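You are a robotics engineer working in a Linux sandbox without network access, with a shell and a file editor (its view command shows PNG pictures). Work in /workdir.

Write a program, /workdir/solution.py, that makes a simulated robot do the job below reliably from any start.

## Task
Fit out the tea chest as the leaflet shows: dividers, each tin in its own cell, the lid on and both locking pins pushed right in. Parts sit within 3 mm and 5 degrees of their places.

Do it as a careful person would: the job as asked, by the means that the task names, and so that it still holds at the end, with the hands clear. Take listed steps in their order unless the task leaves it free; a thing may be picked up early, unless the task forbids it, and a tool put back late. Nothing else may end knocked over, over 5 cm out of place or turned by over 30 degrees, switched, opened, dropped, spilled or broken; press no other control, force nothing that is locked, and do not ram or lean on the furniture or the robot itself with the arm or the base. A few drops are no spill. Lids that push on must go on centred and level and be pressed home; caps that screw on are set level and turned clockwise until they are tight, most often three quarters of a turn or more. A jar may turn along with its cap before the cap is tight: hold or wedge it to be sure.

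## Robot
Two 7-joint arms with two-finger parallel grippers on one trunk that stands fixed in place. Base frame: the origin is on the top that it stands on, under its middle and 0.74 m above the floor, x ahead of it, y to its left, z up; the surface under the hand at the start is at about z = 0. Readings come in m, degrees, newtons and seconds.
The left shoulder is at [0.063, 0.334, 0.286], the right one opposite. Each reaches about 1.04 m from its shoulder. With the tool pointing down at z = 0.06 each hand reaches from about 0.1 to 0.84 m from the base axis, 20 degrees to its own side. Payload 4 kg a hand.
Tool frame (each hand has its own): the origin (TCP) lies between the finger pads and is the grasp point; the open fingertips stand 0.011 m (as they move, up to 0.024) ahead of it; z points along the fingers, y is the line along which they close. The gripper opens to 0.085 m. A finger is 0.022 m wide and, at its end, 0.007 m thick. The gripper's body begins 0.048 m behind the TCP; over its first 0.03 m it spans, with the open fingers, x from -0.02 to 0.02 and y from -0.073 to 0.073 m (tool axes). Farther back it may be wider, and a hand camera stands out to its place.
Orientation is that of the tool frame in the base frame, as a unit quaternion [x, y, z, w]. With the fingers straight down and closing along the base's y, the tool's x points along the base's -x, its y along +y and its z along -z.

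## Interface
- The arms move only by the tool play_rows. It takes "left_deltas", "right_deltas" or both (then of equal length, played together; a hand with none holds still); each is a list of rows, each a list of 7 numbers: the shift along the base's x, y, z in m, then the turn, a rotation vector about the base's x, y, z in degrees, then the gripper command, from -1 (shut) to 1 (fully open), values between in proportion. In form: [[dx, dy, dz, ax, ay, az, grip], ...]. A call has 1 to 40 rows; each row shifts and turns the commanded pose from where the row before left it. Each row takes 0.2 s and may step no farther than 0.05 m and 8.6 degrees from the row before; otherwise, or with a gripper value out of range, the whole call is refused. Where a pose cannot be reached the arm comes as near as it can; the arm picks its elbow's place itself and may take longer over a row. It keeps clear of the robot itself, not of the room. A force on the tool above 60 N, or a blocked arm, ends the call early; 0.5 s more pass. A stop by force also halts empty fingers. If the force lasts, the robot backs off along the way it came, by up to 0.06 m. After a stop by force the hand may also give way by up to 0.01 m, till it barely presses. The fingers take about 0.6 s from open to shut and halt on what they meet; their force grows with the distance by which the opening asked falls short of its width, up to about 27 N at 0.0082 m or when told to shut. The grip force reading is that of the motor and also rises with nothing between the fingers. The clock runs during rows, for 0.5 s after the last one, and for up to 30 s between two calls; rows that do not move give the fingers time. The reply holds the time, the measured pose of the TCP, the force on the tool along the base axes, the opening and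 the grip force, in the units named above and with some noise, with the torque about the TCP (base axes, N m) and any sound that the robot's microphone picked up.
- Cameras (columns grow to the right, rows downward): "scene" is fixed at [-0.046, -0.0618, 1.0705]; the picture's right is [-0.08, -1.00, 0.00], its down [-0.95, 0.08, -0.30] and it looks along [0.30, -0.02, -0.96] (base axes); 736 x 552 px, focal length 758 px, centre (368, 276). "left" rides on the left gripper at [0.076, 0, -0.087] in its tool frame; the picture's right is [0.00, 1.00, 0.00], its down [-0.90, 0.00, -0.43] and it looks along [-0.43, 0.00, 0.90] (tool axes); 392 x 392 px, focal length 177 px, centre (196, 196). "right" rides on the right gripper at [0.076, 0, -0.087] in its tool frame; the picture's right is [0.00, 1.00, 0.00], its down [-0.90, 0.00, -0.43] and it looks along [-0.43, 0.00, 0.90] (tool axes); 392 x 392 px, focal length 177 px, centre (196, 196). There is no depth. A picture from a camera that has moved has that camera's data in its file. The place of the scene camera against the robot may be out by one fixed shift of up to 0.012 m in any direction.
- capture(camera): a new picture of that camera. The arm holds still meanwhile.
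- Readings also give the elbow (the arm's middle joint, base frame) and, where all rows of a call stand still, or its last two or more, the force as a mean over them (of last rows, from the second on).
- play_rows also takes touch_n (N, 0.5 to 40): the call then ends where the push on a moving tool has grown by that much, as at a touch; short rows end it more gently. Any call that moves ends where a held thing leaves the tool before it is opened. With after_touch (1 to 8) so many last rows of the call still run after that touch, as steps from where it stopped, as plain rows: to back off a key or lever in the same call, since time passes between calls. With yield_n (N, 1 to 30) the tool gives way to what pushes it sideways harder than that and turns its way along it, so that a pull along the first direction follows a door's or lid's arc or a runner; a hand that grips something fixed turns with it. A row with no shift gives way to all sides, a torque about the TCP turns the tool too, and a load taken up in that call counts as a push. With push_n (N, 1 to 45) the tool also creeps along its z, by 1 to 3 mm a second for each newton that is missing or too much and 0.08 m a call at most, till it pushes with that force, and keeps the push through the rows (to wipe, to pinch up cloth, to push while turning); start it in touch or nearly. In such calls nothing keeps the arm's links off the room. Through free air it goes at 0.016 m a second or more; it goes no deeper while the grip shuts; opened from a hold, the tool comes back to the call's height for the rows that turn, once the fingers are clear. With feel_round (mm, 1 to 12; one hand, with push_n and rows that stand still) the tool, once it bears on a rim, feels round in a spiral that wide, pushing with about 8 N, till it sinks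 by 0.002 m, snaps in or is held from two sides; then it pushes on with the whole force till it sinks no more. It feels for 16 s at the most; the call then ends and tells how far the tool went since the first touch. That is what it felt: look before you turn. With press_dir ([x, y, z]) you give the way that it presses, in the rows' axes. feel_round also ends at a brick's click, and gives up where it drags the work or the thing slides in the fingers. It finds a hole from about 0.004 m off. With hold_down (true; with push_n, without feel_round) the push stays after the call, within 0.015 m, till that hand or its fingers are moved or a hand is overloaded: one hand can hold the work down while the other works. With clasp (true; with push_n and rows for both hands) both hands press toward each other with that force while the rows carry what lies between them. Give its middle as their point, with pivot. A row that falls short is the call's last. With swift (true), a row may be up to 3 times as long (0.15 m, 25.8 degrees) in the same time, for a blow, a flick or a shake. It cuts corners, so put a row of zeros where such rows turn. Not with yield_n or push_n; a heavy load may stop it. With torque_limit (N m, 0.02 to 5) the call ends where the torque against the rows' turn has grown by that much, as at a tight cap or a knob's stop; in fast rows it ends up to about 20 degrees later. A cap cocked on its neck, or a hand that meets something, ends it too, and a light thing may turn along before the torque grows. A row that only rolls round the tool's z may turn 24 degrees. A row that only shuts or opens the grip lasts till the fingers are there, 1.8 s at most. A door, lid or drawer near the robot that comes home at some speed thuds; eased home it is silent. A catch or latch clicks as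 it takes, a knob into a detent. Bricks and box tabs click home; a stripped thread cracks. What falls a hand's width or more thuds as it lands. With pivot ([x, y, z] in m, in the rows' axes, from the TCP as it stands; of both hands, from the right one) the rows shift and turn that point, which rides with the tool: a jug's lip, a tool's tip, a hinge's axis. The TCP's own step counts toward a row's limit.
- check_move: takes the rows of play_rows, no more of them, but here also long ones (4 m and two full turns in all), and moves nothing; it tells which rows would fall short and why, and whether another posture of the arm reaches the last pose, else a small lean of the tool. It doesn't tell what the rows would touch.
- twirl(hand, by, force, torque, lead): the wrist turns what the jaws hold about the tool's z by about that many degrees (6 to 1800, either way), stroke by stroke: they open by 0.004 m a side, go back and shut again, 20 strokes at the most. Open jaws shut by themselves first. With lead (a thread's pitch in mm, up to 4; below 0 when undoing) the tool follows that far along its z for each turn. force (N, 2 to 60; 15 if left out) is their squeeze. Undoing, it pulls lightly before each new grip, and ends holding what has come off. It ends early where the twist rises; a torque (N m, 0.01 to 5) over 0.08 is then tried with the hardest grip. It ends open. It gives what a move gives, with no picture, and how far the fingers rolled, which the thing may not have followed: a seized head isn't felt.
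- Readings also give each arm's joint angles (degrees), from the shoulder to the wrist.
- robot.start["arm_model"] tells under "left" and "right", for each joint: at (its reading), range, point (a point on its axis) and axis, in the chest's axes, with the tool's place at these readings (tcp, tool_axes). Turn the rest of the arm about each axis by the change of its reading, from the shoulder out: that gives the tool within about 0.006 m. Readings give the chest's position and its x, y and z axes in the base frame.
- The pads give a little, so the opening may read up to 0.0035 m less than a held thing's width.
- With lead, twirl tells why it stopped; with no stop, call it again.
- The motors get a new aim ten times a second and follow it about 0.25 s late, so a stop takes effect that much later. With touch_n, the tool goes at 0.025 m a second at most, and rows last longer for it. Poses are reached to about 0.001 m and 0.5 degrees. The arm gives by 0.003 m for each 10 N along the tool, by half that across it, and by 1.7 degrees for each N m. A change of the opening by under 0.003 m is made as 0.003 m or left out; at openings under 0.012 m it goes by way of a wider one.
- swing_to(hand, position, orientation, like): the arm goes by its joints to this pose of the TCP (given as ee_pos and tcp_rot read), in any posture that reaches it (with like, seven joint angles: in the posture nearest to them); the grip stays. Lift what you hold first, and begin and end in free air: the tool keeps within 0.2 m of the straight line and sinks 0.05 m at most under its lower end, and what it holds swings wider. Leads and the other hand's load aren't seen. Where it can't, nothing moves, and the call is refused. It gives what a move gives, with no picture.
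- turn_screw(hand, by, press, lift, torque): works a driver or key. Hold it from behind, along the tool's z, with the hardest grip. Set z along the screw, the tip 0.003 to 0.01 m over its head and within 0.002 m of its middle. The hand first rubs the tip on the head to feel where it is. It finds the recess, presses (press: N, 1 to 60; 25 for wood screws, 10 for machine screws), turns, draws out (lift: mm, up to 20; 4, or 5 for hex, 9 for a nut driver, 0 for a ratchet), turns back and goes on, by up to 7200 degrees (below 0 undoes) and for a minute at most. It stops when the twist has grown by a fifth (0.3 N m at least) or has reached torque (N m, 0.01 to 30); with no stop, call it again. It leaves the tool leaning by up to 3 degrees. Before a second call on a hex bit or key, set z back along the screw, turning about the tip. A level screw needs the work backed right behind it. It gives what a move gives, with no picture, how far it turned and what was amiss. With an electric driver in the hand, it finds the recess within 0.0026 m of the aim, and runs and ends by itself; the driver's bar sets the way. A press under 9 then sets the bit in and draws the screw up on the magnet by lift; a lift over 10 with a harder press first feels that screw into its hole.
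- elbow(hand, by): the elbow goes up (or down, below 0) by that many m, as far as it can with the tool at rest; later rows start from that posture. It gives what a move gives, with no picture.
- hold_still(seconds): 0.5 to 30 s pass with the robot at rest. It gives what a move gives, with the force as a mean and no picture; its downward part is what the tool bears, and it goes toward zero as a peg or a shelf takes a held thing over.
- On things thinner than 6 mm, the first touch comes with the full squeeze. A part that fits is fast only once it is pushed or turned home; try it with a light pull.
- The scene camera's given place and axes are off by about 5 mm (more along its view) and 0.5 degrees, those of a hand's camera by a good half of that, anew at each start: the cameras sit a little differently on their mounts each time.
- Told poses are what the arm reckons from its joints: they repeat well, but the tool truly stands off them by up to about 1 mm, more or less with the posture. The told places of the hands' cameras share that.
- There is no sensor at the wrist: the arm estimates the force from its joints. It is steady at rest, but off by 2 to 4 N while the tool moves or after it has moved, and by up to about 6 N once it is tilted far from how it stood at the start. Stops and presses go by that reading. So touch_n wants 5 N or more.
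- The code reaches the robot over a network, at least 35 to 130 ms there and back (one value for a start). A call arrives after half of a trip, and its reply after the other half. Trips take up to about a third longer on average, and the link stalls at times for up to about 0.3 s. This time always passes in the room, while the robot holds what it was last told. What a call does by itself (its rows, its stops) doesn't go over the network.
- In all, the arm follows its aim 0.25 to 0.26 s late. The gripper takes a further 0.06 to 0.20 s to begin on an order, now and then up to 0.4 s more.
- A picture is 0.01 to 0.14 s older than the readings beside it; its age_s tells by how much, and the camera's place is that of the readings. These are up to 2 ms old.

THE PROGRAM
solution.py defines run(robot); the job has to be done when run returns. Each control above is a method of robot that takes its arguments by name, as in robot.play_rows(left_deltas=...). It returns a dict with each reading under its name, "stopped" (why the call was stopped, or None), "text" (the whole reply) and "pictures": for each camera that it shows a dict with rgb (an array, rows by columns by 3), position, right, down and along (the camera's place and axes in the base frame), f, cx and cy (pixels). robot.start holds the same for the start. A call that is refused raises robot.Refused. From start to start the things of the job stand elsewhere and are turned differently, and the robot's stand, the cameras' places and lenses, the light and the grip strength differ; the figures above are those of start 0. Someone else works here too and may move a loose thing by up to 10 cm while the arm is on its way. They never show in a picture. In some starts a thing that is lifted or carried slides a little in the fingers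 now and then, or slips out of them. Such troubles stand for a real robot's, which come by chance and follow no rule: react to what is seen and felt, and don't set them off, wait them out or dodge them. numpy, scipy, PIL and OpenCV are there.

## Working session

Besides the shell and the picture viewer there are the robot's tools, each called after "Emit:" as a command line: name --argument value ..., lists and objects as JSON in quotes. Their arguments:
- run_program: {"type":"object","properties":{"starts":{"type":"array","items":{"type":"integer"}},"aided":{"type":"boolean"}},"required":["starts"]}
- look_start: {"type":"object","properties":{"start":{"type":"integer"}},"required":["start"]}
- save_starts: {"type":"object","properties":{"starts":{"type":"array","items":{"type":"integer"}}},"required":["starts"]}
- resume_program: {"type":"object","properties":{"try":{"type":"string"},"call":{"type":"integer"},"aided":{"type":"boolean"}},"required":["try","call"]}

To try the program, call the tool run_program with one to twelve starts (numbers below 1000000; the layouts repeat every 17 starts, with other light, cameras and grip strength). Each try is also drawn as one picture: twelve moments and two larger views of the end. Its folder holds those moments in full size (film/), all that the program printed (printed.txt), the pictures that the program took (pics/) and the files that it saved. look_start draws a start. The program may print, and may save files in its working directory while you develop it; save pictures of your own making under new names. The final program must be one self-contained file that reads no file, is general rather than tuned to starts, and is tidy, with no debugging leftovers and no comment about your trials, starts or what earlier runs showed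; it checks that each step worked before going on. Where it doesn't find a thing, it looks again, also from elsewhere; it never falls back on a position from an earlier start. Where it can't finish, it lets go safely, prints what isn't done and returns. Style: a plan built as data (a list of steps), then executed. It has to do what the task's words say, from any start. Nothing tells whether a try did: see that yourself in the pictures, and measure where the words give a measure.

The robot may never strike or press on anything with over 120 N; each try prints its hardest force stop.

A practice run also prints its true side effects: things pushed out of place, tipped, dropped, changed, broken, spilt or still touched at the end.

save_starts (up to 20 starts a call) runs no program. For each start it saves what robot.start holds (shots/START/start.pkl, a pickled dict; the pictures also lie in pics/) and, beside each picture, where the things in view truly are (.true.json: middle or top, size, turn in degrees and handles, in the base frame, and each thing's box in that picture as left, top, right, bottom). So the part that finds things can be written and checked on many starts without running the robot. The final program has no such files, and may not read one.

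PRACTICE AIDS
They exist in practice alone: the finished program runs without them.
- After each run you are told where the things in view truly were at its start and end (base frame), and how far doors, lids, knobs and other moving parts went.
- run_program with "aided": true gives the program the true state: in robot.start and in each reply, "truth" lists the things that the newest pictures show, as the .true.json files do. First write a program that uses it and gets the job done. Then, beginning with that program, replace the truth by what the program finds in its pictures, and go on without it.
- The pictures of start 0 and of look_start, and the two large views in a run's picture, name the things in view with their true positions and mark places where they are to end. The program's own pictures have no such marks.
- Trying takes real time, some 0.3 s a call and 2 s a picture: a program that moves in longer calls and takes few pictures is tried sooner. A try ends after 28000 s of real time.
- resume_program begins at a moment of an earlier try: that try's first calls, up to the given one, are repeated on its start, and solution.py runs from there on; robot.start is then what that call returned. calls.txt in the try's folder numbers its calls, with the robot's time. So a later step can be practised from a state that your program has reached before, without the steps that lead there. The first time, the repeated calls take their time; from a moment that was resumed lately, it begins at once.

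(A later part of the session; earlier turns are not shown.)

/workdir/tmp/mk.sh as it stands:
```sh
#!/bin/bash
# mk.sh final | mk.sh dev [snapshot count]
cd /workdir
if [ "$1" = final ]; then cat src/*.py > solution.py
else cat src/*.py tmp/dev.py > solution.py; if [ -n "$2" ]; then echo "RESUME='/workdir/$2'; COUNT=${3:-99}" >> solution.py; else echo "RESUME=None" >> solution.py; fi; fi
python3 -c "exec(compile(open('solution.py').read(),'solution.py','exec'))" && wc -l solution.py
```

```bash
cd /workdir && cat src/j_fit.py
```

```text
# ---------------------------------------------------------------- taking, fitting and checking

ATTEMPTS = 18
IN_HAND = np.array([5 * MM, 0.3 * MM, 5 * MM, 0.004, 0.1, 0.005])
ON_THE_KNOB = np.array([4 * MM, 1 * MM, 4 * MM, 0.02, 0.06, 0.06])
SLIDES = twist([(x, 0, z, 0, angle, 0) for x, z, angle in product((0, -0.006, 0.006), (0, 0.008), (0, -0.15, 0.15))])
TOUCH = 7
HOME = 2.6 * MM


class Fitter:
    """Brings parts to their places, one at a time."""

    def __init__(self, bench):
        self.bench = bench
        self.troubles = (Setback, bench.robot.Refused)
        self.failed, self.presses, self.missed_at = [], 0, np.inf

    def reach(self, arm, track):
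        """Swings to the first pose of a track, in a posture that can follow the rest."""
        q, cost = arm.postures(track[None], self.bench.walls(arm))
        if not (np.isfinite(cost[0]) and self.bench.travel(arm, arm.chain.settle(q[0], track[0])[0])):
            raise Setback(f"the {arm.name} arm finds no way there")

    # ---- taking and letting go

    def grasp(self, part, move, views):
        """Comes to a part, takes a last look and shuts the fingers on it."""
        bench, arm, grip = self.bench, move.arm, move.grip
        arm.set_gap(move.opening)
        track = pick_track(part, part.T, grip, move.opening)
        self.reach(arm, track)
        arm.go(track[1], touch_n=TOUCH + 3)
        view = bench.capture(arm)
        # A sheen can spoil this one view, so it does not count twice against the same place.
        if np.linalg.norm(part.middle - self.missed_at) > 4 * MM and not bench.bears_out(view, part, if_hidden=True):
            self.missed_at = part.middle
            raise Setback("it is no longer where it was")
        bench.measure(part, views + [view])
        _, near, goal, _ = pick_track(part, part.T, grip, move.opening)
        arm.go(near)
        if grip.by_feel:
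            self.feel_down(part, move, goal)
        else:
            arm.go(goal, touch_n=TOUCH + 2)
        # Fingers that miss reach farther the more they shut, so near the table they shut in two steps.
        for gap in (grip.width - 9 * MM, 0) if grip.by_feel and grip.width > 0.022 else (0,):
            arm.set_gap(gap)
            found = arm.gap
            if not max(-grip.give, gap + 2 * MM - grip.width) < found - grip.width < 0.45 * grip.give:
                arm.set_gap(max(move.opening, found + 4 * MM))
                raise Setback(f"the fingers shut to {found / MM:.1f} mm on it")
        # The fingers centre the part and square it up.
        off = untwist(inv(part.T @ grip.T) @ arm.T) * (1, 0, 1, 0, 1, 0)
        self.hold(part, arm, inv(grip.T @ twist(off)))

    def feel_down(self, part, move, goal):
        """Feels for what a part lies on, and holds the fingertips so that they just clear that as they shut."""
        arm, grip = move.arm, move.grip
        arm.go(raised(goal, 6 * MM), touch_n=TOUCH)
        touched = arm.shift(-15 * MM * EZ, step=2 * MM, touch_n=TOUCH - 1)
        ground = lowest(arm.T, hand_balls(arm.gap))
        too_high = ground - lowest(goal, hand_balls(grip.width))
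        by_touch = part.kind is LOCKING_PIN and move.home
        if too_high > 3.5 * MM or by_touch and not touched:
            raise Setback("the fingertips did not find what it lies on")
        if by_touch:
            tips = apply(arm.T, fingertip(arm.gap) * EZ)[2]
            cradled = MAT_TOP + 4.5 * MM < tips < MAT_TOP + 9 * MM
            part.believe(levelled(part.T, tips + PIN_OVER_CRADLE * MM if cradled else ground + PIN_RADIUS * MM))
        least = ground + 0.9 * MM - lowest(arm.T, hand_balls(grip.width))
        arm.shift(max(least, (part.T @ grip.T - arm.T)[2, 3] - (4 if touched else 2) * MM) * EZ)

    def hold(self, part, arm, held):
        part.carrier, part.local = arm, held
        arm.load, arm.least_gap = load_balls(part, held), arm.gap - max(2.5 * MM, 0.2 * arm.gap)
        self.bench.lifted.add(part.colour)

    def drag(self, part, move):
        """Sets the shut fingertips on a part and slides it to the move's target."""
        arm, shift = move.arm, (move.target - part.T)[:3, 3]
        track = drag_track(part.T @ move.grip.T, shift)
        self.bench.park(self.bench.other(arm))
        arm.set_gap(0)
        self.reach(arm, track)
        arm.go(raised(track[1], 0.025), touch_n=TOUCH)
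        if arm.shift(-0.04 * EZ, step=3 * MM, touch_n=TOUCH - 1):
            for stretch in (0 * shift, shift):
                arm.shift(stretch, step=4 * MM, push_n=TOUCH + 1, press_dir=[0, 0, -1])
            part.believe(move.target)
        arm.shift(0.012 * EZ, step=5 * MM)
        arm.rise()

    def pick(self, part, move, views):
        arm = move.arm
        self.bench.park(self.bench.other(arm))
        self.grasp(part, move, views)
        taken = arm.T
        if arm.shift(0.025 * EZ, step=5 * MM, touch_n=18):
            arm.move(taken, step=5 * MM)
            self.let_go(part, arm, EZ)
            raise Setback("it does not come free")
        arm.move(to_cruise(taken, arm.balls(), 0.06))

    def hand_over(self, part, move):
        """Holds a part out to the other hand, and lets go once that has it."""
        giver = move.arm
        self.reach(giver, backing(move.target @ inv(part.local)))
        self.grasp(part, move.onward, self.inspect(part, giver, park=False))
        giver.load = None
        giver.set_gap(move.opening)
        giver.move(backing(giver.T)[1])
        self.bench.park(giver)

    def let_go(self, part, arm, out):
        """Opens the fingers a little and takes the hand away."""
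        arm.load = None
        part.believe(part.T)
        arm.set_gap(arm.gap + LET_GO)
        arm.shift(0.012 * out, step=5 * MM)
        arm.rise()

    def put_down(self, part, arm, target):
        """Stands the held part on the table."""
        track = place_track(part, part.local, arm.gap, target, False)
        self.reach(arm, track)
        arm.go(track[1], touch_n=TOUCH + 3)
        arm.shift(-(part.kind.stroke + 8 * MM) * EZ, step=5 * MM, touch_n=TOUCH + 1)
        self.let_go(part, arm, EZ)

    # ---- fitting

    def inspect(self, part, arm, park=True):
        """Measures how the part sits in the fingers; the other hand's camera sees it from the side."""
        bench, other = self.bench, self.bench.other(arm)
        views = [bench.capture(arm)]
        costs = np.minimum(*(degrees_from(s * arm.T[:3, 1] + 0.6 * EZ) for s in (1, -1))) / 20
        side = bench.look(other, part.middle, 0.17 + 0.7 * part.shape.girth, costs, part)
        if park:
            bench.park(other)
        arm.shift(np.zeros(3))
        if not side:
            return views
        prior = prior_along(part.local[:3, :3], ON_THE_KNOB if part.kind is THE_LID else IN_HAND)
        sights = bench.sights(part, views + [side])
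        still = fit(part.shape, part.T, sights, POLISH, prior)[0]
        slid = fit(part.shape, arm.T @ SLIDES @ part.local, sights, ((8, 18), (6, 12)) + POLISH, prior)[0]
        found = slid if weight(slid) > 1.15 * weight(still) else still
        if found.support > 0.2:
            self.hold(part, arm, inv(arm.T) @ found.T)
            if part.kind.way_up and part.kind.way_up(found.T, sights) < -0.1:
                self.hold(part, arm, part.local @ pose(R=turn(EX, 180)))
                raise Setback("it is the other way up")
        return views + [side]

    def insert(self, part, move):
        """Carries the held part to the chest and slides it home; if it catches, looks again and sways it in."""
        bench, arm, kind = self.bench, move.arm, part.kind

        def track():
            return place_track(part, part.local, arm.gap, bench.chest.T @ move.target, True)

        def get_ready():
            ready = track()[1]
            if np.linalg.norm((ready - arm.T)[:2, 3]) > 4 * MM:
                arm.go(raised(ready, max(0, arm.T[2, 3] - ready[2, 3])), touch_n=TOUCH + 3)
            arm.go(ready, touch_n=TOUCH + 3)

        self.reach(arm, track())
        views = [bench.capture(arm)]
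        bench.follow_chest(views)
        get_ready()
        for strokes, sway in enumerate(kind.sways):
            views += [bench.capture(arm)] if strokes < kind.blind_strokes else self.inspect(part, arm)
            bench.follow_chest(views)
            get_ready()
            views, start = [], arm.T
            out = way_out(part, bench.chest.T @ move.target, True)
            if self.stroke(part, move, out, sway):
                self.let_go(part, arm, out)
                part.believe(bench.chest.T @ move.target)
                return
            arm.shift(out * ((start - arm.T)[:3, 3] @ out), step=5 * MM)
        raise Setback("it does not go in")

    def stroke(self, part, move, out, sway):
        """Pushes the held part toward its place, gently at first and firmly once inside. True if it got there.

        The chest stands loose, so a part that catches from the side would shove it along unfelt.
        """
        bench, arm, kind = self.bench, move.arm, part.kind

        def left():
            return (part.T - bench.chest.T @ move.target)[:3, 3] @ out

        def reached(stop):
            if out[2] < 0.5:
                bench.follow_chest([bench.capture(arm)])
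            return left() < max(stop + 2.5 * MM, kind.inside + move.drop)

        if sway:
            arm.shift(-out * (left() - kind.mouth[0]), step=2 * MM, touch_n=TOUCH)
            for stop in kind.mouth[1:]:
                arm.shift(-out * (left() - stop), step=0.18 * MM, sway=sway, touch_n=TOUCH + 2)
                if not reached(stop):
                    return False
        stop = move.drop or -2.5 * MM
        if arm.shift(-out * (left() - stop), step=kind.stroke / 15, touch_n=TOUCH) and left() < kind.stroke / 2:
            arm.shift(-out * (max(left() - stop, 0) + 1.5 * MM), step=kind.stroke / 30, touch_n=kind.firm)
        return reached(stop)

    def press(self, part, shortfall):
        """Pushes a part that stands proud of its place the rest of the way, with shut fingers."""
        bench, kind = self.bench, part.kind
        target = bench.chest.T @ part.place
        out = way_out(part, target, True)
        options = []
        for arm, yaw in product(bench.arms, (0, 180)):
            goal = target @ pose(np.multiply(kind.push_point, MM) + fingertip(0) * EZ, downward(yaw))
            ready = pose(out * (shortfall + 8 * MM)) @ goal
            track = np.array([to_cruise(ready, hand_balls(0), 0.03), ready, goal])
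            clear = room_for(ready, hand_balls(0), bench.things(part)) > 0
            options.append((arm.postures(track[None], bench.walls(arm, parked=True))[1][0] + 9 * (not clear), arm, track))
        _, arm, track = min(options, key=lambda option: option[0])
        bench.park(bench.other(arm))
        arm.set_gap(0)
        self.reach(arm, track)
        arm.go(track[1], touch_n=TOUCH + 3)
        arm.shift(track[2][:3, 3] - track[1][:3, 3] - 3 * MM * out, step=1.2 * MM, touch_n=kind.firm + 4)
        arm.shift(0.012 * out, step=5 * MM)
        arm.rise()
        part.believe(target)
        return arm

    # ---- checking

    def shortfall(self, part, views):
        """How far the part stands out of its place, or None if the views do not show it there."""
        bench, kind = self.bench, part.kind
        target = nearest(bench.chest.T @ part.place @ part.shape.symmetries, part.T)
        offset = apply(inv(target), part.T[:3, 3])
        along = kind.way_out * (offset @ kind.way_out)
        if np.linalg.norm(offset - along) > 0.01 or apart(target, part.T)[1] > 25:
            return None
        sights = bench.sights(part, views)
        found = fit(part.shape, target @ pose(along), sights, POLISH, kind.seated_freedom)[0]
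        corners = part.shape.hull[:, :3]
        errors = apply(inv(target) @ found.T, corners) - corners
        proud = errors @ kind.way_out
        aside = np.linalg.norm(errors - np.outer(proud, kind.way_out), axis=1).mean()
        if bench.merit(part, found, sights) < 0.15 or aside > 4.5 * MM or proud.max() > 0.6 * kind.stroke:
            return None
        if kind.way_up and kind.way_up(found.T, sights) < 0:
            return None
        if proud.max() < HOME:
            part.believe(target, bench.chest)
        else:
            part.believe(found.T)
        return proud.max()

    def confirm(self, part, arm=None):
        """Sees from two sides whether the part is home; an arm that has just left it gives the first view."""
        bench, middle = self.bench, part.middle
        arms = [arm, bench.other(arm)] if arm else bench.by_distance(middle)
        views = [bench.capture(arm)] if arm else []
        sideways = np.minimum(*(degrees_from(s * part.T[:3, 1] + 1.2 * EZ) for s in (1, -1))) / 25
        while len(views) < 2:
            views.append(bench.look_with_either(arms, middle, 0.18, unlike(views, middle) + sideways, part))
            if not views[-1]:
                raise Setback("neither camera can get a view of it")
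        if part is not bench.lid:
            bench.follow_chest(views)
        part.believe(part.T)
        self.shortfall(part, views)
        return part.carrier is bench.chest

    # ---- attempts

    def carry(self, part, move, views):
        """Takes a part and brings it to the move's target. Returns the move that ended it."""
        tried = move.arm, part.T @ move.grip.T
        try:
            self.pick(part, move, views)
            if move.onward:
                self.hand_over(part, move)
                move = move.onward
            if move.home:
                self.insert(part, move)
            else:
                self.put_down(part, move.arm, move.target)
            return move
        except self.troubles:
            self.failed.append(tried)
            self.recover(part)
            raise

    def recover(self, part):
        """Leaves the hands empty and clear; what one still holds goes back to the table."""
        bench, holder = self.bench, part.carrier
        for arm in bench.arms:
            if (arm is not holder or arm.load is None) and np.linalg.norm(arm.T[:3, 3] - part.middle) < 0.15:
                arm.load = None
                arm.set_gap(max(arm.opening, arm.gap + LET_GO * (arm.opening == 0)))
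                arm.shift(-0.03 * arm.T[:3, 2], touch_n=TOUCH + 3)
                arm.rise()
        if holder in bench.arms and holder.load is not None:
            with suppress(*self.troubles):
                bench.park(bench.other(holder))
                holder.rise()
                refuge = Chooser(bench, part).refuge()
                if refuge is not None:
                    self.put_down(part, holder, refuge)
            with suppress(Slipped):
                if holder.load is not None:
                    holder.shift(-lowest(holder.T, holder.balls()) * EZ, step=5 * MM, touch_n=TOUCH + 1)
                    self.let_go(part, holder, EZ)
        if part.carrier in bench.arms:
            bench.let_fall(part)

    def make_room(self, part):
        """Looks over the table again and sets aside a loose neighbour that hems the part in."""
        bench = self.bench
        bench.survey(known=part)
        if Chooser(bench, part, self.failed).choose():
            return
        surface = apply(part.T, part.shape.hull[:, :3])
        gaps = {other: least_distance(other.boxes, surface).min() for other in bench.parts
                if other is not part and other.carrier is None}
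        for other in sorted((other for other in gaps if gaps[other] < 0.04), key=gaps.get):
            views = bench.locate(other)
            move = Chooser(bench, other).upright_aside()
            if move:
                self.carry(other, move, views)
                return
        raise Setback("no grip reaches it")

    def attempt(self, part):
        """One go at a part, from a fresh look at it. True if it is then home."""
        bench = self.bench
        if part.carrier is bench.chest and self.confirm(part):
            return True
        views = bench.locate(part)
        shortfall = self.shortfall(part, views)
        if part.carrier is bench.chest:
            return True
        if shortfall is not None and self.presses < 3:
            self.presses += 1
            return self.confirm(part, self.press(part, shortfall))
        move = Chooser(bench, part, self.failed).choose() or Chooser(bench, part, self.failed, 3 * MM).choose()
        if not move:
            self.make_room(part)
            return False
        if not move.opening:
            self.failed.append((move.arm, part.T @ move.grip.T))
            self.drag(part, move)
            return False
        move = self.carry(part, move, views)
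        return move.home and self.confirm(part, move.arm)

    def fit_in(self, part):
        """Brings a part to its place; if it was put there before, sees that it still is. True if it is home."""
        self.failed, self.presses = [], 0
        for _ in range(ATTEMPTS):
            try:
                if self.attempt(part):
                    return True
            except self.troubles as trouble:
                print(f"{part.name}: {trouble}")
        return False


def run(robot):
    bench = Bench(robot)
    fitter = Fitter(bench)
    to_do = bench.parts + [part for part in bench.parts if part.name in LOOK_AGAIN]
    try:
        bench.take_stock()
        while to_do and fitter.fit_in(to_do[0]):
            to_do.pop(0)
    except fitter.troubles as trouble:
        print(f"Stopped: {trouble}")
    for arm in bench.arms:
        with suppress(*fitter.troubles):
            bench.park(arm)
    names = dict.fromkeys(part.name for part in to_do)
    print("Not done: " + ", ".join(names) if names else "The tea chest is fitted out.")
```

```bash
cd /workdir && mkdir -p bak/src_run021 && cp src/*.py bak/src_run021/ && tmp/mk.sh final && cat tmp/dev.py && cat tmp/off.py && cat tmp/t13.py tmp/t10.py
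```

```text
2436 solution.py


# ======================= development harness (not part of the final program)
import pickle, os, time as _time, traceback, builtins, sys
np.set_printoptions(precision=1, suppress=True, linewidth=220)
class D:
    n=0; t=0.0; truth={}; out=None; bench=None; verbose=False; hook=None
def LOG(*a):
    D.out.write(f'[{D.n} {D.t:.0f}s c{_time.process_time():.0f}] '+' '.join(map(str,a))+'\n'); D.out.flush()
def DESC(T):
    if T is None: return 'None'
    return f'{T[:3,3]*1000} y{heading(T):.1f} t{np.degrees(np.arccos(np.clip(T[2,2],-1,1))):.1f}'
def TRUE(part,T=None):
    T=part.T if T is None else T
    if T is None: return ''
    key='chest lid' if part.name=='lid' else 'locking pin' if part.name.endswith(' pin') else ' '.join(part.name.split()[1:]) if 'divider' in part.name else part.colour+' tea tin'
    c=[t for t in D.truth if t['name']==key]
    if not c: return ''
    mid=apply(T,np.array([0,0,.035]) if part.name=='lid' else np.array([.001,0,0]) if part.name.endswith(' pin') else np.zeros(3))
    t=min(c,key=lambda t:np.linalg.norm(np.array(t['centre'])-mid))
    return f"| truth d={(mid-t['centre'])*1000} y{t.get('yaw')} t{t.get('tilt')}"
class Recorder:
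    def __init__(s, robot):
        s.r=robot; s.start=robot.start; s.Refused=robot.Refused; s.f=open('log.pkl','wb') if D.record else None
        s.put('start',{},robot.start); D.truth=robot.start.get('truth',[])
    def put(s,name,kw,r):
        if not s.f: return
        r={k:v for k,v in r.items() if k!='text' or name=='start' or r.get('stopped')}
        if r.get('pictures'): r['pictures']={c:{k:v for k,v in p.items() if k!='rgb'} for c,p in r['pictures'].items()}
        pickle.dump((name,kw,r),s.f); s.f.flush()
    def __getattr__(s,name):
        def f(**kw):
            try: r=getattr(s.r,name)(**kw)
            except s.Refused as e:
                s.put(name,kw,{'refused':str(e)}); LOG('REFUSED',name,str(e)[:200]); raise
            D.n+=1; D.t=r.get('time',D.t); D.truth=r.get('truth',D.truth); s.put(name,kw,r)
            if r.get('stopped'):
                h=kw.get('hand') or ('left' if 'left_deltas' in kw else 'right')
                LOG('   stop:',r['stopped'].split(';')[0][:110],np.array(r[h+'_ee_pos'])*1000,'F',r[h+'_force'],'touch',kw.get('touch_n'))
            snd=[l for l in r.get('text','').split('\n') if 'sound' in l or 'hear' in l]
            if snd: LOG('   SOUND',snd)
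            return r
        return f
def WRAP(cls,name,after=None,before=None):
    f=getattr(cls,name)
    def g(self,*a,**k):
        if before: before(self,*a,**k)
        r=f(self,*a,**k)
        if after: after(r,self,*a,**k)
        return r
    setattr(cls,name,g)
def SNAP(fitter,part):
    LOG('=====',part.name)
    if not D.record: return
    b=fitter.bench
    S=dict(n=D.n,extra=[(0,p.decoys) for p in b.parts],lifted=b.lifted,parts=[(p.name,p.carrier is b.chest,p.local) for p in [b.chest]+b.parts],cams=[(c.mount,c.correction,c.greys) for c in b.cameras.values()],
           furniture=[tuple(x) for x in b.furniture],backdrop=[tuple(x) for x in b.backdrop],fixtures=[tuple(x) for x in b.fixtures],bystanders=[tuple(x) for x in b.bystanders],area=b.area,mats=[tuple(x) for x in b.mats],surveys=b.surveys,
           arms=[a.opening for a in b.arms],readings=dict(b.arms[0].readings),start={k:v for k,v in b.robot.start.items() if k in('arm_model','chest position')},index=b.parts.index(part))
    pickle.dump(S,open(f'snap{D.n:04d}.pkl','wb'))
def RESTORE(robot,S):
    class R: pass
    fake=R(); fake.start={**S['readings'],**S['start'],'pictures':{h:dict(position=np.zeros(3),right=EX,down=EY,along=EZ) for h in HANDS}}
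    b=Bench(fake); b.robot=robot
    for a,o,c,(m,co,g) in zip(b.arms,S['arms'],b.cameras.values(),S['cams']): a.robot=robot; a.opening=o; a.aim=a.T; c.mount,c.correction,c.greys=m,co,g
    for p,(n,inch,loc) in zip([b.chest]+b.parts,S['parts']): p.carrier,p.local=(b.chest if inch else None),loc
    for p,x in zip(b.parts,S.get('extra',[])): p.decoys=x[1]
    b.furniture,b.backdrop,b.fixtures=([Box(*x) for x in S[k]] for k in('furniture','backdrop','fixtures')); b.area,b.surveys=S['area'],S['surveys']; b.mats=[Box(*x) for x in S.get('mats',[])]; b.lifted=S.get('lifted',set()); b.bystanders=[Box(*x) for x in S.get('bystanders',[])]
    return b
def _chest(b): return 'chest '+DESC(b.chest.T)
def _init(r,b,robot): D.bench=b
WRAP(Bench,'__init__',_init)
WRAP(Bench,'find_chest',lambda r,b:LOG('find_chest',_chest(b)))
WRAP(Bench,'calibrate',lambda r,b,arm:LOG('calibrate',arm.name,untwist(b.cameras[arm].correction)[:3]*1000,np.round(np.degrees(untwist(b.cameras[arm].correction)[3:]),2).tolist(),_chest(b)))
WRAP(Bench,'find_bystander',lambda r,b,*a:LOG('bystander',r and DESC(inv(b.chest.T)@r[-1].T)))
def _survey(r,b,*a,**k):
    for p in b.parts:
        if p.carrier is None: LOG('  survey',p.name,DESC(p.T))
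    LOG('  flat',[DESC(m.T)[:-5] for m in b.mats[::3]])
WRAP(Bench,'survey',_survey)
WRAP(Bench,'look',lambda r,b,*a,**k:r is None and LOG('  look failed',a[0].name,a[1]*1000))
WRAP(Bench,'locate',lambda r,b,p:LOG('locate',DESC(p.T),len(r),'views merit %.2f'%b.track(p,r)[1],TRUE(p)))
def _fpre(b,v): D.cb=b.chest.T
def _follow(r,b,v):
    l,a=apart(D.cb,b.chest.T)
    if l>.0008 or a>.4: LOG('  chest moved',(b.chest.T-D.cb)[:2,3]*1000,'%.1f'%(heading(b.chest.T)-heading(D.cb)),len(v),'views')
WRAP(Bench,'follow_chest',_follow,_fpre)
def _choose(m,c):
    if not m: return LOG('choose NONE')
    Q=c.bench.chest.T@m.target if m.home else m.target
    LOG(f'choose {m.arm.name} cost {m.cost:.1f} tilts {tilt(c.part.T@m.grip.T):.0f}/{tilt(Q@m.grip.T):.0f} w{m.grip.width*1000:.0f} open{m.opening*1000:.0f} drop{m.drop*1000:.0f} home={m.home}',DESC(Q),'HANDOVER' if m.onward else '')
WRAP(Chooser,'choose',_choose)
WRAP(Fitter,'fit_in',before=SNAP,after=lambda r,f,p:LOG('fit_in',p.name,r))
WRAP(Fitter,'grasp',lambda r,f,p,m,v:LOG('grasped gap %.1f'%(m.arm.gap*1000),'held-nominal',untwist(m.grip.T@p.local)[:3]*1000,TRUE(p)))
def _pre(f,p,arm,park=True): D.before=p.local
def _insp(r,f,p,arm,park=True):
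    x=untwist(p.local@inv(D.before)); LOG('  inspect',len(r),'views d(tool)',(p.local-D.before)[:3,3]*1000,np.degrees(x[3:]),'sup %.2f'%f.bench.track(p,r)[0].support,TRUE(p))
WRAP(Fitter,'inspect',_insp,_pre)
WRAP(Fitter,'stroke',lambda r,f,p,m,out,sway:LOG('  stroke',r,'sway %.1f'%(sway*1000),'part-goal',(p.T-f.bench.chest.T@m.target)[:3,3]*1000,'F',m.arm.read('force'),'gap %.1f'%(m.arm.gap*1000)))
def _spre(f,p,v): D.sb=p.T
def _short(r,f,p,v):
    tg=nearest(f.bench.chest.T@p.place@p.shape.symmetries,D.sb); x=untwist(inv(tg)@D.sb)
    if np.linalg.norm(x[:3])<.03: LOG('  shortfall',None if r is None else round(r*1000,1),x[:3]*1000,np.degrees(x[3:]),TRUE(p))
WRAP(Fitter,'shortfall',_short,_spre)
WRAP(Fitter,'confirm',lambda r,f,p,arm=None:LOG('confirm',r))
WRAP(Fitter,'feel_down',lambda r,f,p,m,g:LOG('  felt: tips',round(lowest(m.arm.T,hand_balls(m.grip.width))*1000,1),'nominal',round(lowest(g,hand_balls(m.grip.width))*1000,1)))
WRAP(Fitter,'drag',before=lambda f,p,m:LOG('DRAG',(m.target-p.T)[:3,3]*1000,'at',m.grip.T[:3,3]*1000))
WRAP(Fitter,'press',before=lambda f,p,s:LOG('PRESS'))
WRAP(Fitter,'make_room',before=lambda f,p:LOG('MAKE ROOM'))
WRAP(Fitter,'put_down',lambda r,f,p,arm,t:LOG('put_down',DESC(p.T),TRUE(p)))
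WRAP(Fitter,'recover',before=lambda f,p:LOG('RECOVER',repr(sys.exc_info()[1])))
WRAP(Arm,'route',lambda r,a,*x:(r is None or len(r)>3) and LOG('  route',a.name,None if r is None else len(r)))
# ---- practice only: let go of a carried part at a chance moment, to exercise the recoveries
D.drop_at=None; D.drops={}
def _arm_drop(r,f,p,m,v):
    key='divider' if 'divider' in p.name else p.name.split()[-1]
    D.drop_at=None
    if D.drops.get(p.name,0)<2 and D.rng.uniform()<INJECT.get(key,0)*.3**D.drops.get(p.name,0): D.drop_at=(D.t+D.rng.uniform(3,9),m.arm,p)
WRAP(Fitter,'grasp',_arm_drop)
_call=Arm.call
def call(arm,control,**kw):
    if not D.drop_at or D.drop_at[1] is not arm or arm.load is None: return _call(arm,control,**kw)
    left=D.drop_at[0]-D.t
    if control=='swing_to':
        q=np.array(kw['like']); takes=1+np.abs(q-arm.q).max()/22
        if left>takes: return _call(arm,control,**kw)
        if left>1:
            q=arm.q+(q-arm.q)*(left/takes); T=arm.chain.forward(q)[0]
            _call(arm,control,hand=arm.name,position=T[:3,3].tolist(),orientation=Rotation.from_matrix(T[:3,:3]).as_quat().tolist(),like=q.tolist())
    elif left>0: return _call(arm,control,**kw)
    p=D.drop_at[2]; D.drop_at=None; D.drops[p.name]=D.drops.get(p.name,0)+1; LOG('INJECTED DROP',DESC(p.T))
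    row=lambda g:{arm.name+'_deltas':[[0.,0,0,0,0,0,g]]*3}
    arm.robot.play_rows(**row(min(1,2*(arm.gap+.012)/FULL_GAP-1)))
    return _call(arm,'play_rows',**row(-1.))
Arm.call=call
def print(*a):
    LOG('PRINT',*a); D.lost=getattr(D,'lost',0)+('nowhere' in str(a[0]) or 'no grip' in str(a[0]))
    if D.lost==4 and INJECT: D.lost=5; raise RuntimeError('gave up')
    if str(a[0]).startswith(('Not done','The tea','Stopped')): builtins.print(str(a[0])[:100])
_run=run
def run(robot):
    D.record=type(robot).__name__!='Replay'; D.out=open('dev.txt','w') if D.record else sys.stdout
    r=Recorder(robot); D.rng=np.random.default_rng(int(_time.time()*1000)%10**6+os.getpid())
    try:
        if RESUME:
            S=pickle.load(open(RESUME,'rb')); D.n=S['n']; b=RESTORE(r,S); f=Fitter(b)
            for p in b.parts[S['index']:][:COUNT]:
                if not f.fit_in(p): break
        elif ONLY:
            b=Bench(r); f=Fitter(b); b.take_stock(); res=[]
            for p in b.parts:
                if any(k in p.name for k in ONLY): res.append(p.name.split()[0][:2]+('+' if f.fit_in(p) else 'FAIL'))
            builtins.print(' '.join(res))
        else: _run(r)
    except Exception:
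        LOG(traceback.format_exc()); builtins.print(traceback.format_exc()[-300:])
        if not D.record: raise
    import resource
    builtins.print(f'calls {D.n} t {D.t:.0f} cpu {_time.process_time():.0f} rss {resource.getrusage(0).ru_maxrss//1024} real {_time.time()-T0:.0f}')
INJECT={}; ONLY=None; T0=_time.time()
from vlib import *
import os
from PIL import Image
from pics import pics
_s=open('/workdir/tmp/dev.py').read()
exec(_s[_s.index('def RESTORE'):_s.index('def _chest')])
def key_of(name): return 'chest lid' if name=='lid' else 'locking pin' if name.endswith(' pin') else ' '.join(name.split()[1:]) if 'divider' in name else name.split()[0]+' tea tin'
class Run:
    def __init__(s,run):
        s.name=run; s.dir=f'/workdir/runs/{run}'; f=open(s.dir+'/log.pkl','rb'); s.L=[]; s.ref=[]
        while True:
            try: e=pickle.load(f)
            except (EOFError,pickle.UnpicklingError): break
            if 'refused' in e[2]: s.ref.append((len(s.L)-1,e))
            else: s.L.append(e)
        s.P=pics(run); s.snaps=sorted(int(os.path.basename(p)[4:8]) for p in glob.glob(s.dir+'/snap*.pkl'))
        s.caps=[n for n,e in enumerate(s.L) if e[0]=='capture']
    def readings(s,n):
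        while 'left_ee_pos' not in s.L[n][2]: n-=1
        return {k:v for k,v in s.L[n][2].items() if k.startswith(HANDS)}
    def snap(s,n): return pickle.load(open(s.dir+'/snap%04d.pkl'%max([k for k in s.snaps if k<=n] or s.snaps[:1]),'rb'))
    def bench(s,n):
        S=s.snap(n); b=RESTORE(None,S); b.current=b.parts[S['index']]; b.arms[0].readings.update(s.readings(n)); 'bystanders' in S or s.furnish(b); return b
    def furnish(s,b):
        f=s.dir+'/furn.pkl'
        if not os.path.exists(f):
            a=RESTORE(None,s.snap(0)); a.backdrop=[]; V=[s.view(a,n) for n in s.between(6,s.snaps[0])][:26]; c=a.chest.T[:2,3]
            pickle.dump([[tuple(x) for x in a.find_level(sh,col,ar+c,(-10,0,10),V)] for sh,col,ar in ((LEAFLET,'walnut',LEAFLET_AREA),(CRUET_STAND,'white',STAND_AREA))],open(f,'wb'))
        L,St=[[Box(*x) for x in k] for k in pickle.load(open(f,'rb'))]
        b.furniture=b.furniture[:2]+L[:1]; b.bystanders=L[1:]+St; b.backdrop=b.furniture+b.bystanders+b.backdrop[-4:]; b.fixtures=b.bystanders+b.fixtures
    def view(s,b,n):
        b.arms[0].readings.update(s.readings(n)); h=s.L[n][1]['camera']; arm=b.arms[HANDS.index(h)]
        pic=dict(s.L[n][2]['pictures'][h],rgb=np.array(Image.open(s.P[n]).convert('RGB')))
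        class R:
            def capture(_,camera): return {'pictures':{camera:pic}}
        old,b.robot=b.robot,R(); v=b.capture(arm); b.robot=old; v.n,v.hand,v.raw=n,h,pic['rgb']; return v
    def truth(s,n,name=None):
        T=s.L[n][2].get('truth',[]); return [t for t in T if name is None or t['name']==key_of(name)]
    def between(s,a,b): return [n for n in s.caps if a<=n<=b]
def pin_pose(t): return pose(t['centre'],turn(EZ,t['yaw']))@pose((-.0015,0,0))
def crop(v,items,point,half=32,sc=4,raw=False):
    im=draw(v,items,sc); uv,_=v.project(point); u,w=(np.clip(uv,half,392-half)*sc).astype(int)
    return im[w-half*sc:w+half*sc,u-half*sc:u+half*sc]
# t13.py RUN a b NAME : redo recognise on each window of 3 captures in a..b, starting from the belief before
from off import *
run,a,b_,name=sys.argv[1],int(sys.argv[2]),int(sys.argv[3]),sys.argv[4]
R=Run(run); caps=R.between(a,b_); K=int(os.environ.get('K',3))
for i in range(K,len(caps)+1,int(os.environ.get('S',1))):
    b=R.bench(caps[i-1]); p=next(q for q in b.parts if q.name==name); b.lifted|={p.colour}
    V=[R.view(b,k) for k in caps[i-K:i]]; T=[t for k in caps for t in R.truth(k,name)][-1]; c=np.array(T['centre'])
    p.believe(None); t0=time.time()
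    X=b.recognise(p,V,np.clip(c[:2]+[[-.15],[.15]],*b.area) if K<6 else b.area,4 if K<6 else 24,.15 if K<6 else .06)
    if X is None: print(caps[i-K:i],'None'); continue
    p.believe(X); mid=apply(X,np.array([0,0,.035*(name=='lid')]))
    print(caps[i-K:i][::K-1],np.round((mid-c)*1000,1),'t%.0f/%s'%(np.degrees(np.arccos(np.clip(X[2,2],-1,1))),T['tilt']),'merit %.2f'%b.track(p,V)[1],'%.0fs'%(time.time()-t0),flush=True)
# redo locates offline; print errors against the truth.  t10.py KEY RUN..   (ALL=1: also parts in their holders)
from t9 import *
def cases(run,mode,every=False):
    R=Run(run); txt=open(R.dir+'/dev.txt').read(); last=None
    M,F=mats(R,txt) if 'mats' not in R.snap(10**5) else (None,None)
    for m in re.finditer(r'\[(\d+) [^\n]*\] locate \[(.*?)\] y(\S+) t(\S+) (\d) views',txt):
        n=int(m[1]); b=R.bench(n-1); p=b.current; c=np.array(m[2].split(),float)/1000
        if mode not in p.name: continue
        G=[t for k in range(n-4,n+1) for t in R.truth(k,p.name)]
        if not G: continue
        t=min(G,key=lambda t:np.linalg.norm(c-t['centre'])); tc=np.array(t['centre'])
        if not every and (abs(tc[2]-.029)<.002 and t['tilt']<3 or 'pin' in mode and abs(tc[2]-.019)<.0015): continue
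        if last is not None and np.linalg.norm(tc-last)<.004: continue
        last=tc
        if M: b.mats,b.fixtures=M,F
        if len(b.mats)<3: b.mats=[x for m in b.mats for x in moved(levelled(m.T,0),MAT.solids)]
        b0=R.bench(R.snaps[0]); b.fixtures=b.bystanders+[x for q in b0.parts if q.boxes for x in holder_boxes(q)]
        if p.name.endswith(' pin') and b.lid.carrier is None: continue
        b.lifted={p.colour}; T=pose(c,turn(EZ,float(m[3]))@turn(EX,float(m[4]))); p.believe(T)
        yield R,n,b,p,[R.view(b,k) for k in [k for k in R.caps if k<=n][-int(m[5]):]],t,T
def holder_boxes(q): return moved(levelled(q.T,q.kind.racked_height),q.kind.holder)
def err(p,T,t):
    if T is None: return 'None'
    pin=p.name.endswith(' pin'); d=(apply(T,np.array([.0015*pin,0,0]))-t['centre'])*1000; tl=np.degrees(np.arccos(np.clip(T[2,2],-1,1)))
    return f"d{np.round(d,1)} y{(heading(T)-t['yaw']+180)%360-180 if pin else (heading(T)-t['yaw']+90)%180-90:.0f} t{tl:.0f}"
if __name__=='__main__':
  for run in sys.argv[2:]:
    for R,n,b,p,V,t,T0 in cases(run,sys.argv[1],os.environ.get('ALL')):
        if np.linalg.norm(p.middle-b.chest.middle)<.16: b.follow_chest(V)
        t0=time.time(); T=b.recognise(p,V,b.around(p),4,.15)
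        if T is not None and not os.environ.get('V') and np.linalg.norm(apply(T,np.array([.0015*p.name.endswith(' pin'),0,0]))-t['centre'])<.0028 and np.linalg.norm(T0[:3,3]-t['centre'])<.004 and (p.name.endswith(' pin') and abs((heading(T)-t['yaw']+180)%360-180)<7 or not p.name.endswith(' pin') and abs(np.degrees(np.arccos(np.clip(T[2,2],-1,1)))-t['tilt'])<6): print('.',end='',flush=True); continue
        print(run[2:3]+run[9:],n,np.round(np.array(t['centre'])*1000).astype(int),'t%d'%t['tilt'],'| was',err(p,T0,t),'| now',err(p,T,t),'%.0fs'%(time.time()-t0),flush=True)
```

Emit:
run_program --starts '[110,103]' --aided false

```text
start 110: the program ran to its end; ended at 1534 s after 728 calls; force stops 0; side effects: none; picture: runs/022_start110/film.png
truly, at the start (base frame, m): long divider middle [0.163, -0.311, 0.029], turned -92.0 degrees; short divider middle [0.253, -0.313, 0.029], turned -92.0 degrees; long divider middle [0.208, -0.312, 0.029], turned -92.0 degrees; short divider middle [0.298, -0.315, 0.029], turned -92.0 degrees; red tea tin middle [0.364, -0.399, 0.041], turned 33.0 degrees; blue tea tin middle [0.224, 0.105, 0.041], turned -90.0 degrees; yellow tea tin middle [0.221, -0.491, 0.041], turned -88.0 degrees; green tea tin middle [0.146, 0.126, 0.041], turned -169.0 degrees; black tea tin middle [0.156, -0.438, 0.041], turned -146.0 degrees; orange tea tin middle [0.067, 0.221, 0.019], turned -80.0 degrees; purple tea tin middle [0.405, 0.112, 0.034], turned -70.0 degrees; white tea tin middle [0.001, 0.211, 0.032], turned -22.0 degrees; pink tea tin middle [0.294, 0.047, 0.035], turned 179.0 degrees; chest lid middle [0.294, 0.25, 0.044], turned -90.0 degrees; locking pin middle [0.354, -0.285, 0.019], turned 88.0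 degrees; locking pin middle [0.352, -0.342, 0.019], turned -92.0 degrees
truly, at the end (base frame, m): chest lid middle [0.233, -0.074, 0.075], turned 90.0 degrees; locking pin middle [0.233, 0.022, 0.048], turned 90.0 degrees
The tea chest is fitted out.

start 103: the program ran to its end; ended at 1269 s after 629 calls; force stops 0; side effects: none; picture: runs/022_start103/film.png
truly, at the start (base frame, m): long divider middle [0.235, -0.213, 0.029], turned -87.0 degrees; short divider middle [0.325, -0.209, 0.029], turned -87.0 degrees; long divider middle [0.28, -0.211, 0.029], turned -87.0 degrees; short divider middle [0.37, -0.207, 0.029], turned -87.0 degrees; red tea tin middle [0.452, -0.373, 0.041], turned -111.0 degrees; blue tea tin middle [0.321, 0.226, 0.041], turned -86.0 degrees; yellow tea tin middle [0.332, -0.352, 0.041], turned -87.0 degrees; green tea tin middle [0.204, 0.25, 0.037], turned 21.0 degrees; black tea tin middle [0.252, -0.356, 0.041], turned -87.0 degrees; orange tea tin middle [0.249, 0.327, 0.041], turned -86.0 degrees; purple tea tin middle [0.459, 0.211, 0.041], turned 12.0 degrees; white tea tin middle [0.163, 0.35, 0.032], turned 152.0 degrees; pink tea tin middle [0.397, 0.185, 0.037], turned -58.0 degrees; chest lid middle [0.382, 0.375, 0.044], turned -86.0 degrees; locking pin middle [0.423, -0.172, 0.019], turned 93.0 degrees; locking pin middle [0.426, -0.23, 0.019], turned -87.0 degrees
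truly, at the end (base frame, m): chest lid middle [0.335, 0.026, 0.075], turned -90.0 degrees; locking pin middle [0.335, 0.121, 0.048], turned 89.0 degrees
The tea chest is fitted out.
```

View /workdir/runs/022_start110/film.png

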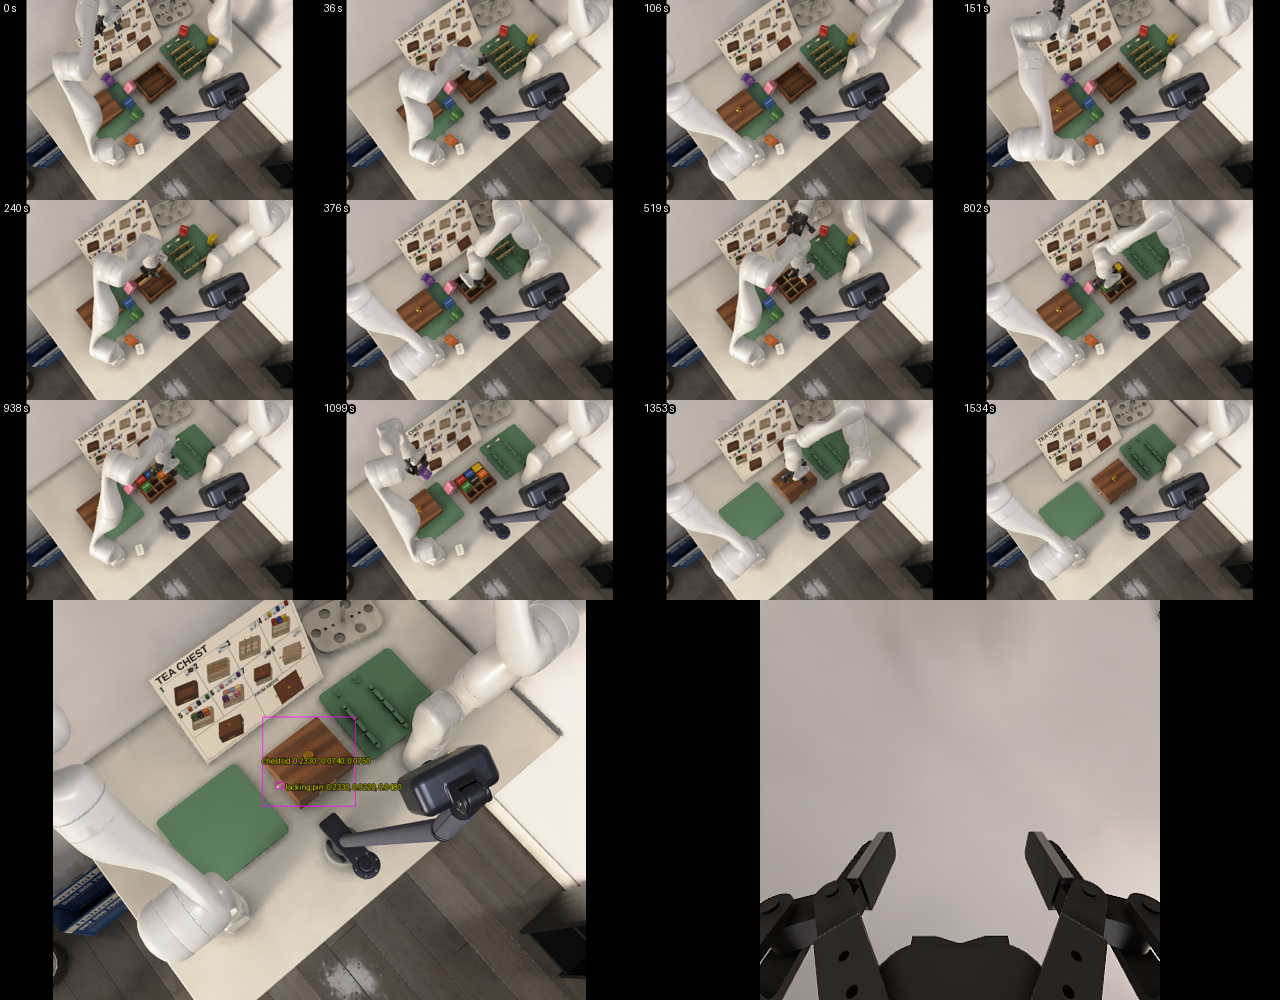

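```bash
cd /workdir && ls runs/022_start110 runs/022_start110/film && cat runs/022_start110/printed.txt runs/022_start103/printed.txt
```

```text
runs/022_start110:
calls.txt
film
film.png
pics
printed.txt
solution.py

runs/022_start110/film:
00_0s.png
01_36s.png
02_106s.png
03_151s.png
04_240s.png
05_376s.png
06_519s.png
07_802s.png
08_938s.png
09_1099s.png
10_1353s.png
11_1534s.png
The tea chest is fitted out.
The tea chest is fitted out.
```

```bash
cd /workdir/tmp && cat vlib.py | head -40; cat pics.py; cat span.sh log.sh; ./span.sh 021_start34 360 420 | cut -c1-200 | head -40; python3 t13.py 021_start34 375 400 "red tin"
```

```text
import sys,pickle,time,glob
sys.path.insert(0,'/workdir/tmp')
for _f in sorted(glob.glob('/workdir/src/*.py')): exec(compile(open(_f).read(),_f,'exec'))
from mont import mont
np.set_printoptions(precision=2,suppress=True,linewidth=200)
RUNS=['004_start0']+[f'005_start{i}' for i in (1,2,4,6,8,10,13,16)]
COLS=[capsule((.06,s*.33,0),(.06,s*.33,.29),.05) for s in (1,-1)]
def load(run):
    L=pickle.load(open(f'/workdir/runs/{run}/log.pkl','rb')); cams={h:Camera(np.eye(4)) for h in HANDS}; rd={}; V=[]
    for n,k,r in L:
        rd.update({a:b for a,b in r.items() if a.startswith(HANDS)})
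        if n=='capture' and k['camera']!='scene':
            h=k['camera']; v=View(r['pictures'][h],cams[h],pose(rd[h+'_ee_pos'],Rotation.from_quat(rd[h+'_tcp_rot']).as_matrix()),rd[h+'_finger_gap'],MAST+COLS)
            v.tag=r['tag'] or ('',); v.hand=h; v.truth=r.get('truth',[]); v.raw=r['pictures'][h]['rgb']; V.append(v)
    return V,cams
def draw(v,items,sc=1,col=(0,255,255),depths=None):
    im=cv2.resize(np.clip(v.rgb**.8*170,0,255).astype(np.uint8),None,fx=sc,fy=sc,interpolation=cv2.INTER_CUBIC)
    if depths is not None: im[cv2.Canny(cv2.resize((depths<.16).astype(np.uint8)*255,None,fx=sc,fy=sc),50,100)>0]=(255,0,255)
    for shape,T in items:
        e=shape.edges; eye=apply(inv(T),v.T[:3,3]); f=np.einsum('mi,mki->mk',eye-e.points,e.faces)>0; ok=(f[:,0]!=f[:,1])|(f[:,0]&~e.smooth)
        if len(shape.solids)>1: ok&=~hidden(e.points,eye,shape.solids)
        a,z=v.project(apply(T,e.points-e.tangents*e.lengths[:,None]*.3)); b,_=v.project(apply(T,e.points+e.tangents*e.lengths[:,None]*.3)); ok&=z>.02
        for p,q in zip(a[ok],b[ok]): cv2.line(im,tuple((((p+.5)*sc-.5)*16).astype(int).tolist()),tuple((((q+.5)*sc-.5)*16).astype(int).tolist()),col,1,cv2.LINE_AA,4)
    return im
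def desc(T): return f'{T[:3,3]*1000} y{heading(T):.1f} t{np.degrees(np.arccos(np.clip(T[2,2],-1,1))):.1f}'
import sys,glob,os
sys.path.insert(0,'/workdir/tmp')
from mont import mont
def pics(run):
    calls=[int(l.split()[0]) for l in open(f'/workdir/runs/{run}/calls.txt') if l.split()[3]=='capture']
    files=sorted([f for f in glob.glob(f'/workdir/runs/{run}/pics/*.png') if not os.path.basename(f).startswith('000_')],key=lambda f:int(os.path.basename(f).split('_')[0]))
    if len(calls)!=len(files): print('mismatch',len(calls),len(files))
    return dict(zip(calls[-len(files):],files))
if __name__=='__main__':
    P=pics(sys.argv[1]); a,b=int(sys.argv[2]),int(sys.argv[3]); sel={k:f for k,f in P.items() if a<=k<=b}
    print({k:os.path.basename(f) for k,f in sel.items()})
    mont(list(sel.values()),'/workdir/tmp/a.png',int(sys.argv[4]) if len(sys.argv)>4 else 4,float(sys.argv[5]) if len(sys.argv)>5 else 1,eval(sys.argv[6]) if len(sys.argv)>6 else None)
#!/bin/bash
# span.sh RUN a b : log lines between call numbers
/workdir/tmp/log.sh $1 | awk -F'[][ ]' -v a=$2 -v b=$3 '$2>=a && $2<=b' | grep -v "  survey .*\(divider\|tin\|lid\)"
#!/bin/bash
# log.sh RUN [from-pattern] : compact dev log
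sed 's/stopped in row [0-9]* (\(left\|right\) hand): the force on the tool changed by as much as was asked/touch/' /workdir/runs/$1/dev.txt | grep -v "follow True\|fit_in .* True\|confirm True" | sed -n "/${2:-.}/,/${3:-NEVERMATCH}/p" | sed "s/'size': \[[^]]*\], //g; s/, 'foot_top_z': \[[^]]*\]//g; s/'name': //g; s/'centre': //g" | cut -c1-${W:-170}
[360 812s c82] locate [ 379.2 -479.1   40.3] y127.5 t0.0 2 views merit 0.45 | truth d=[ 0.2 -1.1 -0.7] y-53.0 t0
[360 812s c82] choose right cost 0.6 tilts 0/0 w37 open55 drop0 home=True [329.5 -70.3  41.5] y-90.0 t0.0 
[369 830s c82] grasped gap 36.8 held-nominal [0.4 0.  0.1] | truth d=[ 0.5 -0.  -0.7] y-53.0 t0
[372 840s c83] INJECTED DROP [ 421.4 -326.7  138.2] y46.2 t0.9
[374 843s c83] RECOVER Slipped('it slipped out of the fingers')
[376 846s c83] PRINT red tin: it slipped out of the fingers
[411 930s c88]   chest moved [ 0.3 -1.1] 0.1 10 views
[411 930s c110]   survey left pin [ 404.6 -387.4   18.8] y-89.1 t0.0
[411 930s c110]   survey right pin [ 403.8 -332.1   18.8] y93.8 t0.0
[411 930s c110]   flat ['[317.3 171.6 -10.5] y2.1', '[ 309.5 -410.4  -10.6] y-179.3']
[379, 381, 383] None
[381, 387] [ 0.2 -1.  -0.5] t0/180 merit 0.15 1s
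[383, 387, 389] None
[387, 389, 391] None
[389, 391, 395] None
[391, 395, 397] None
```

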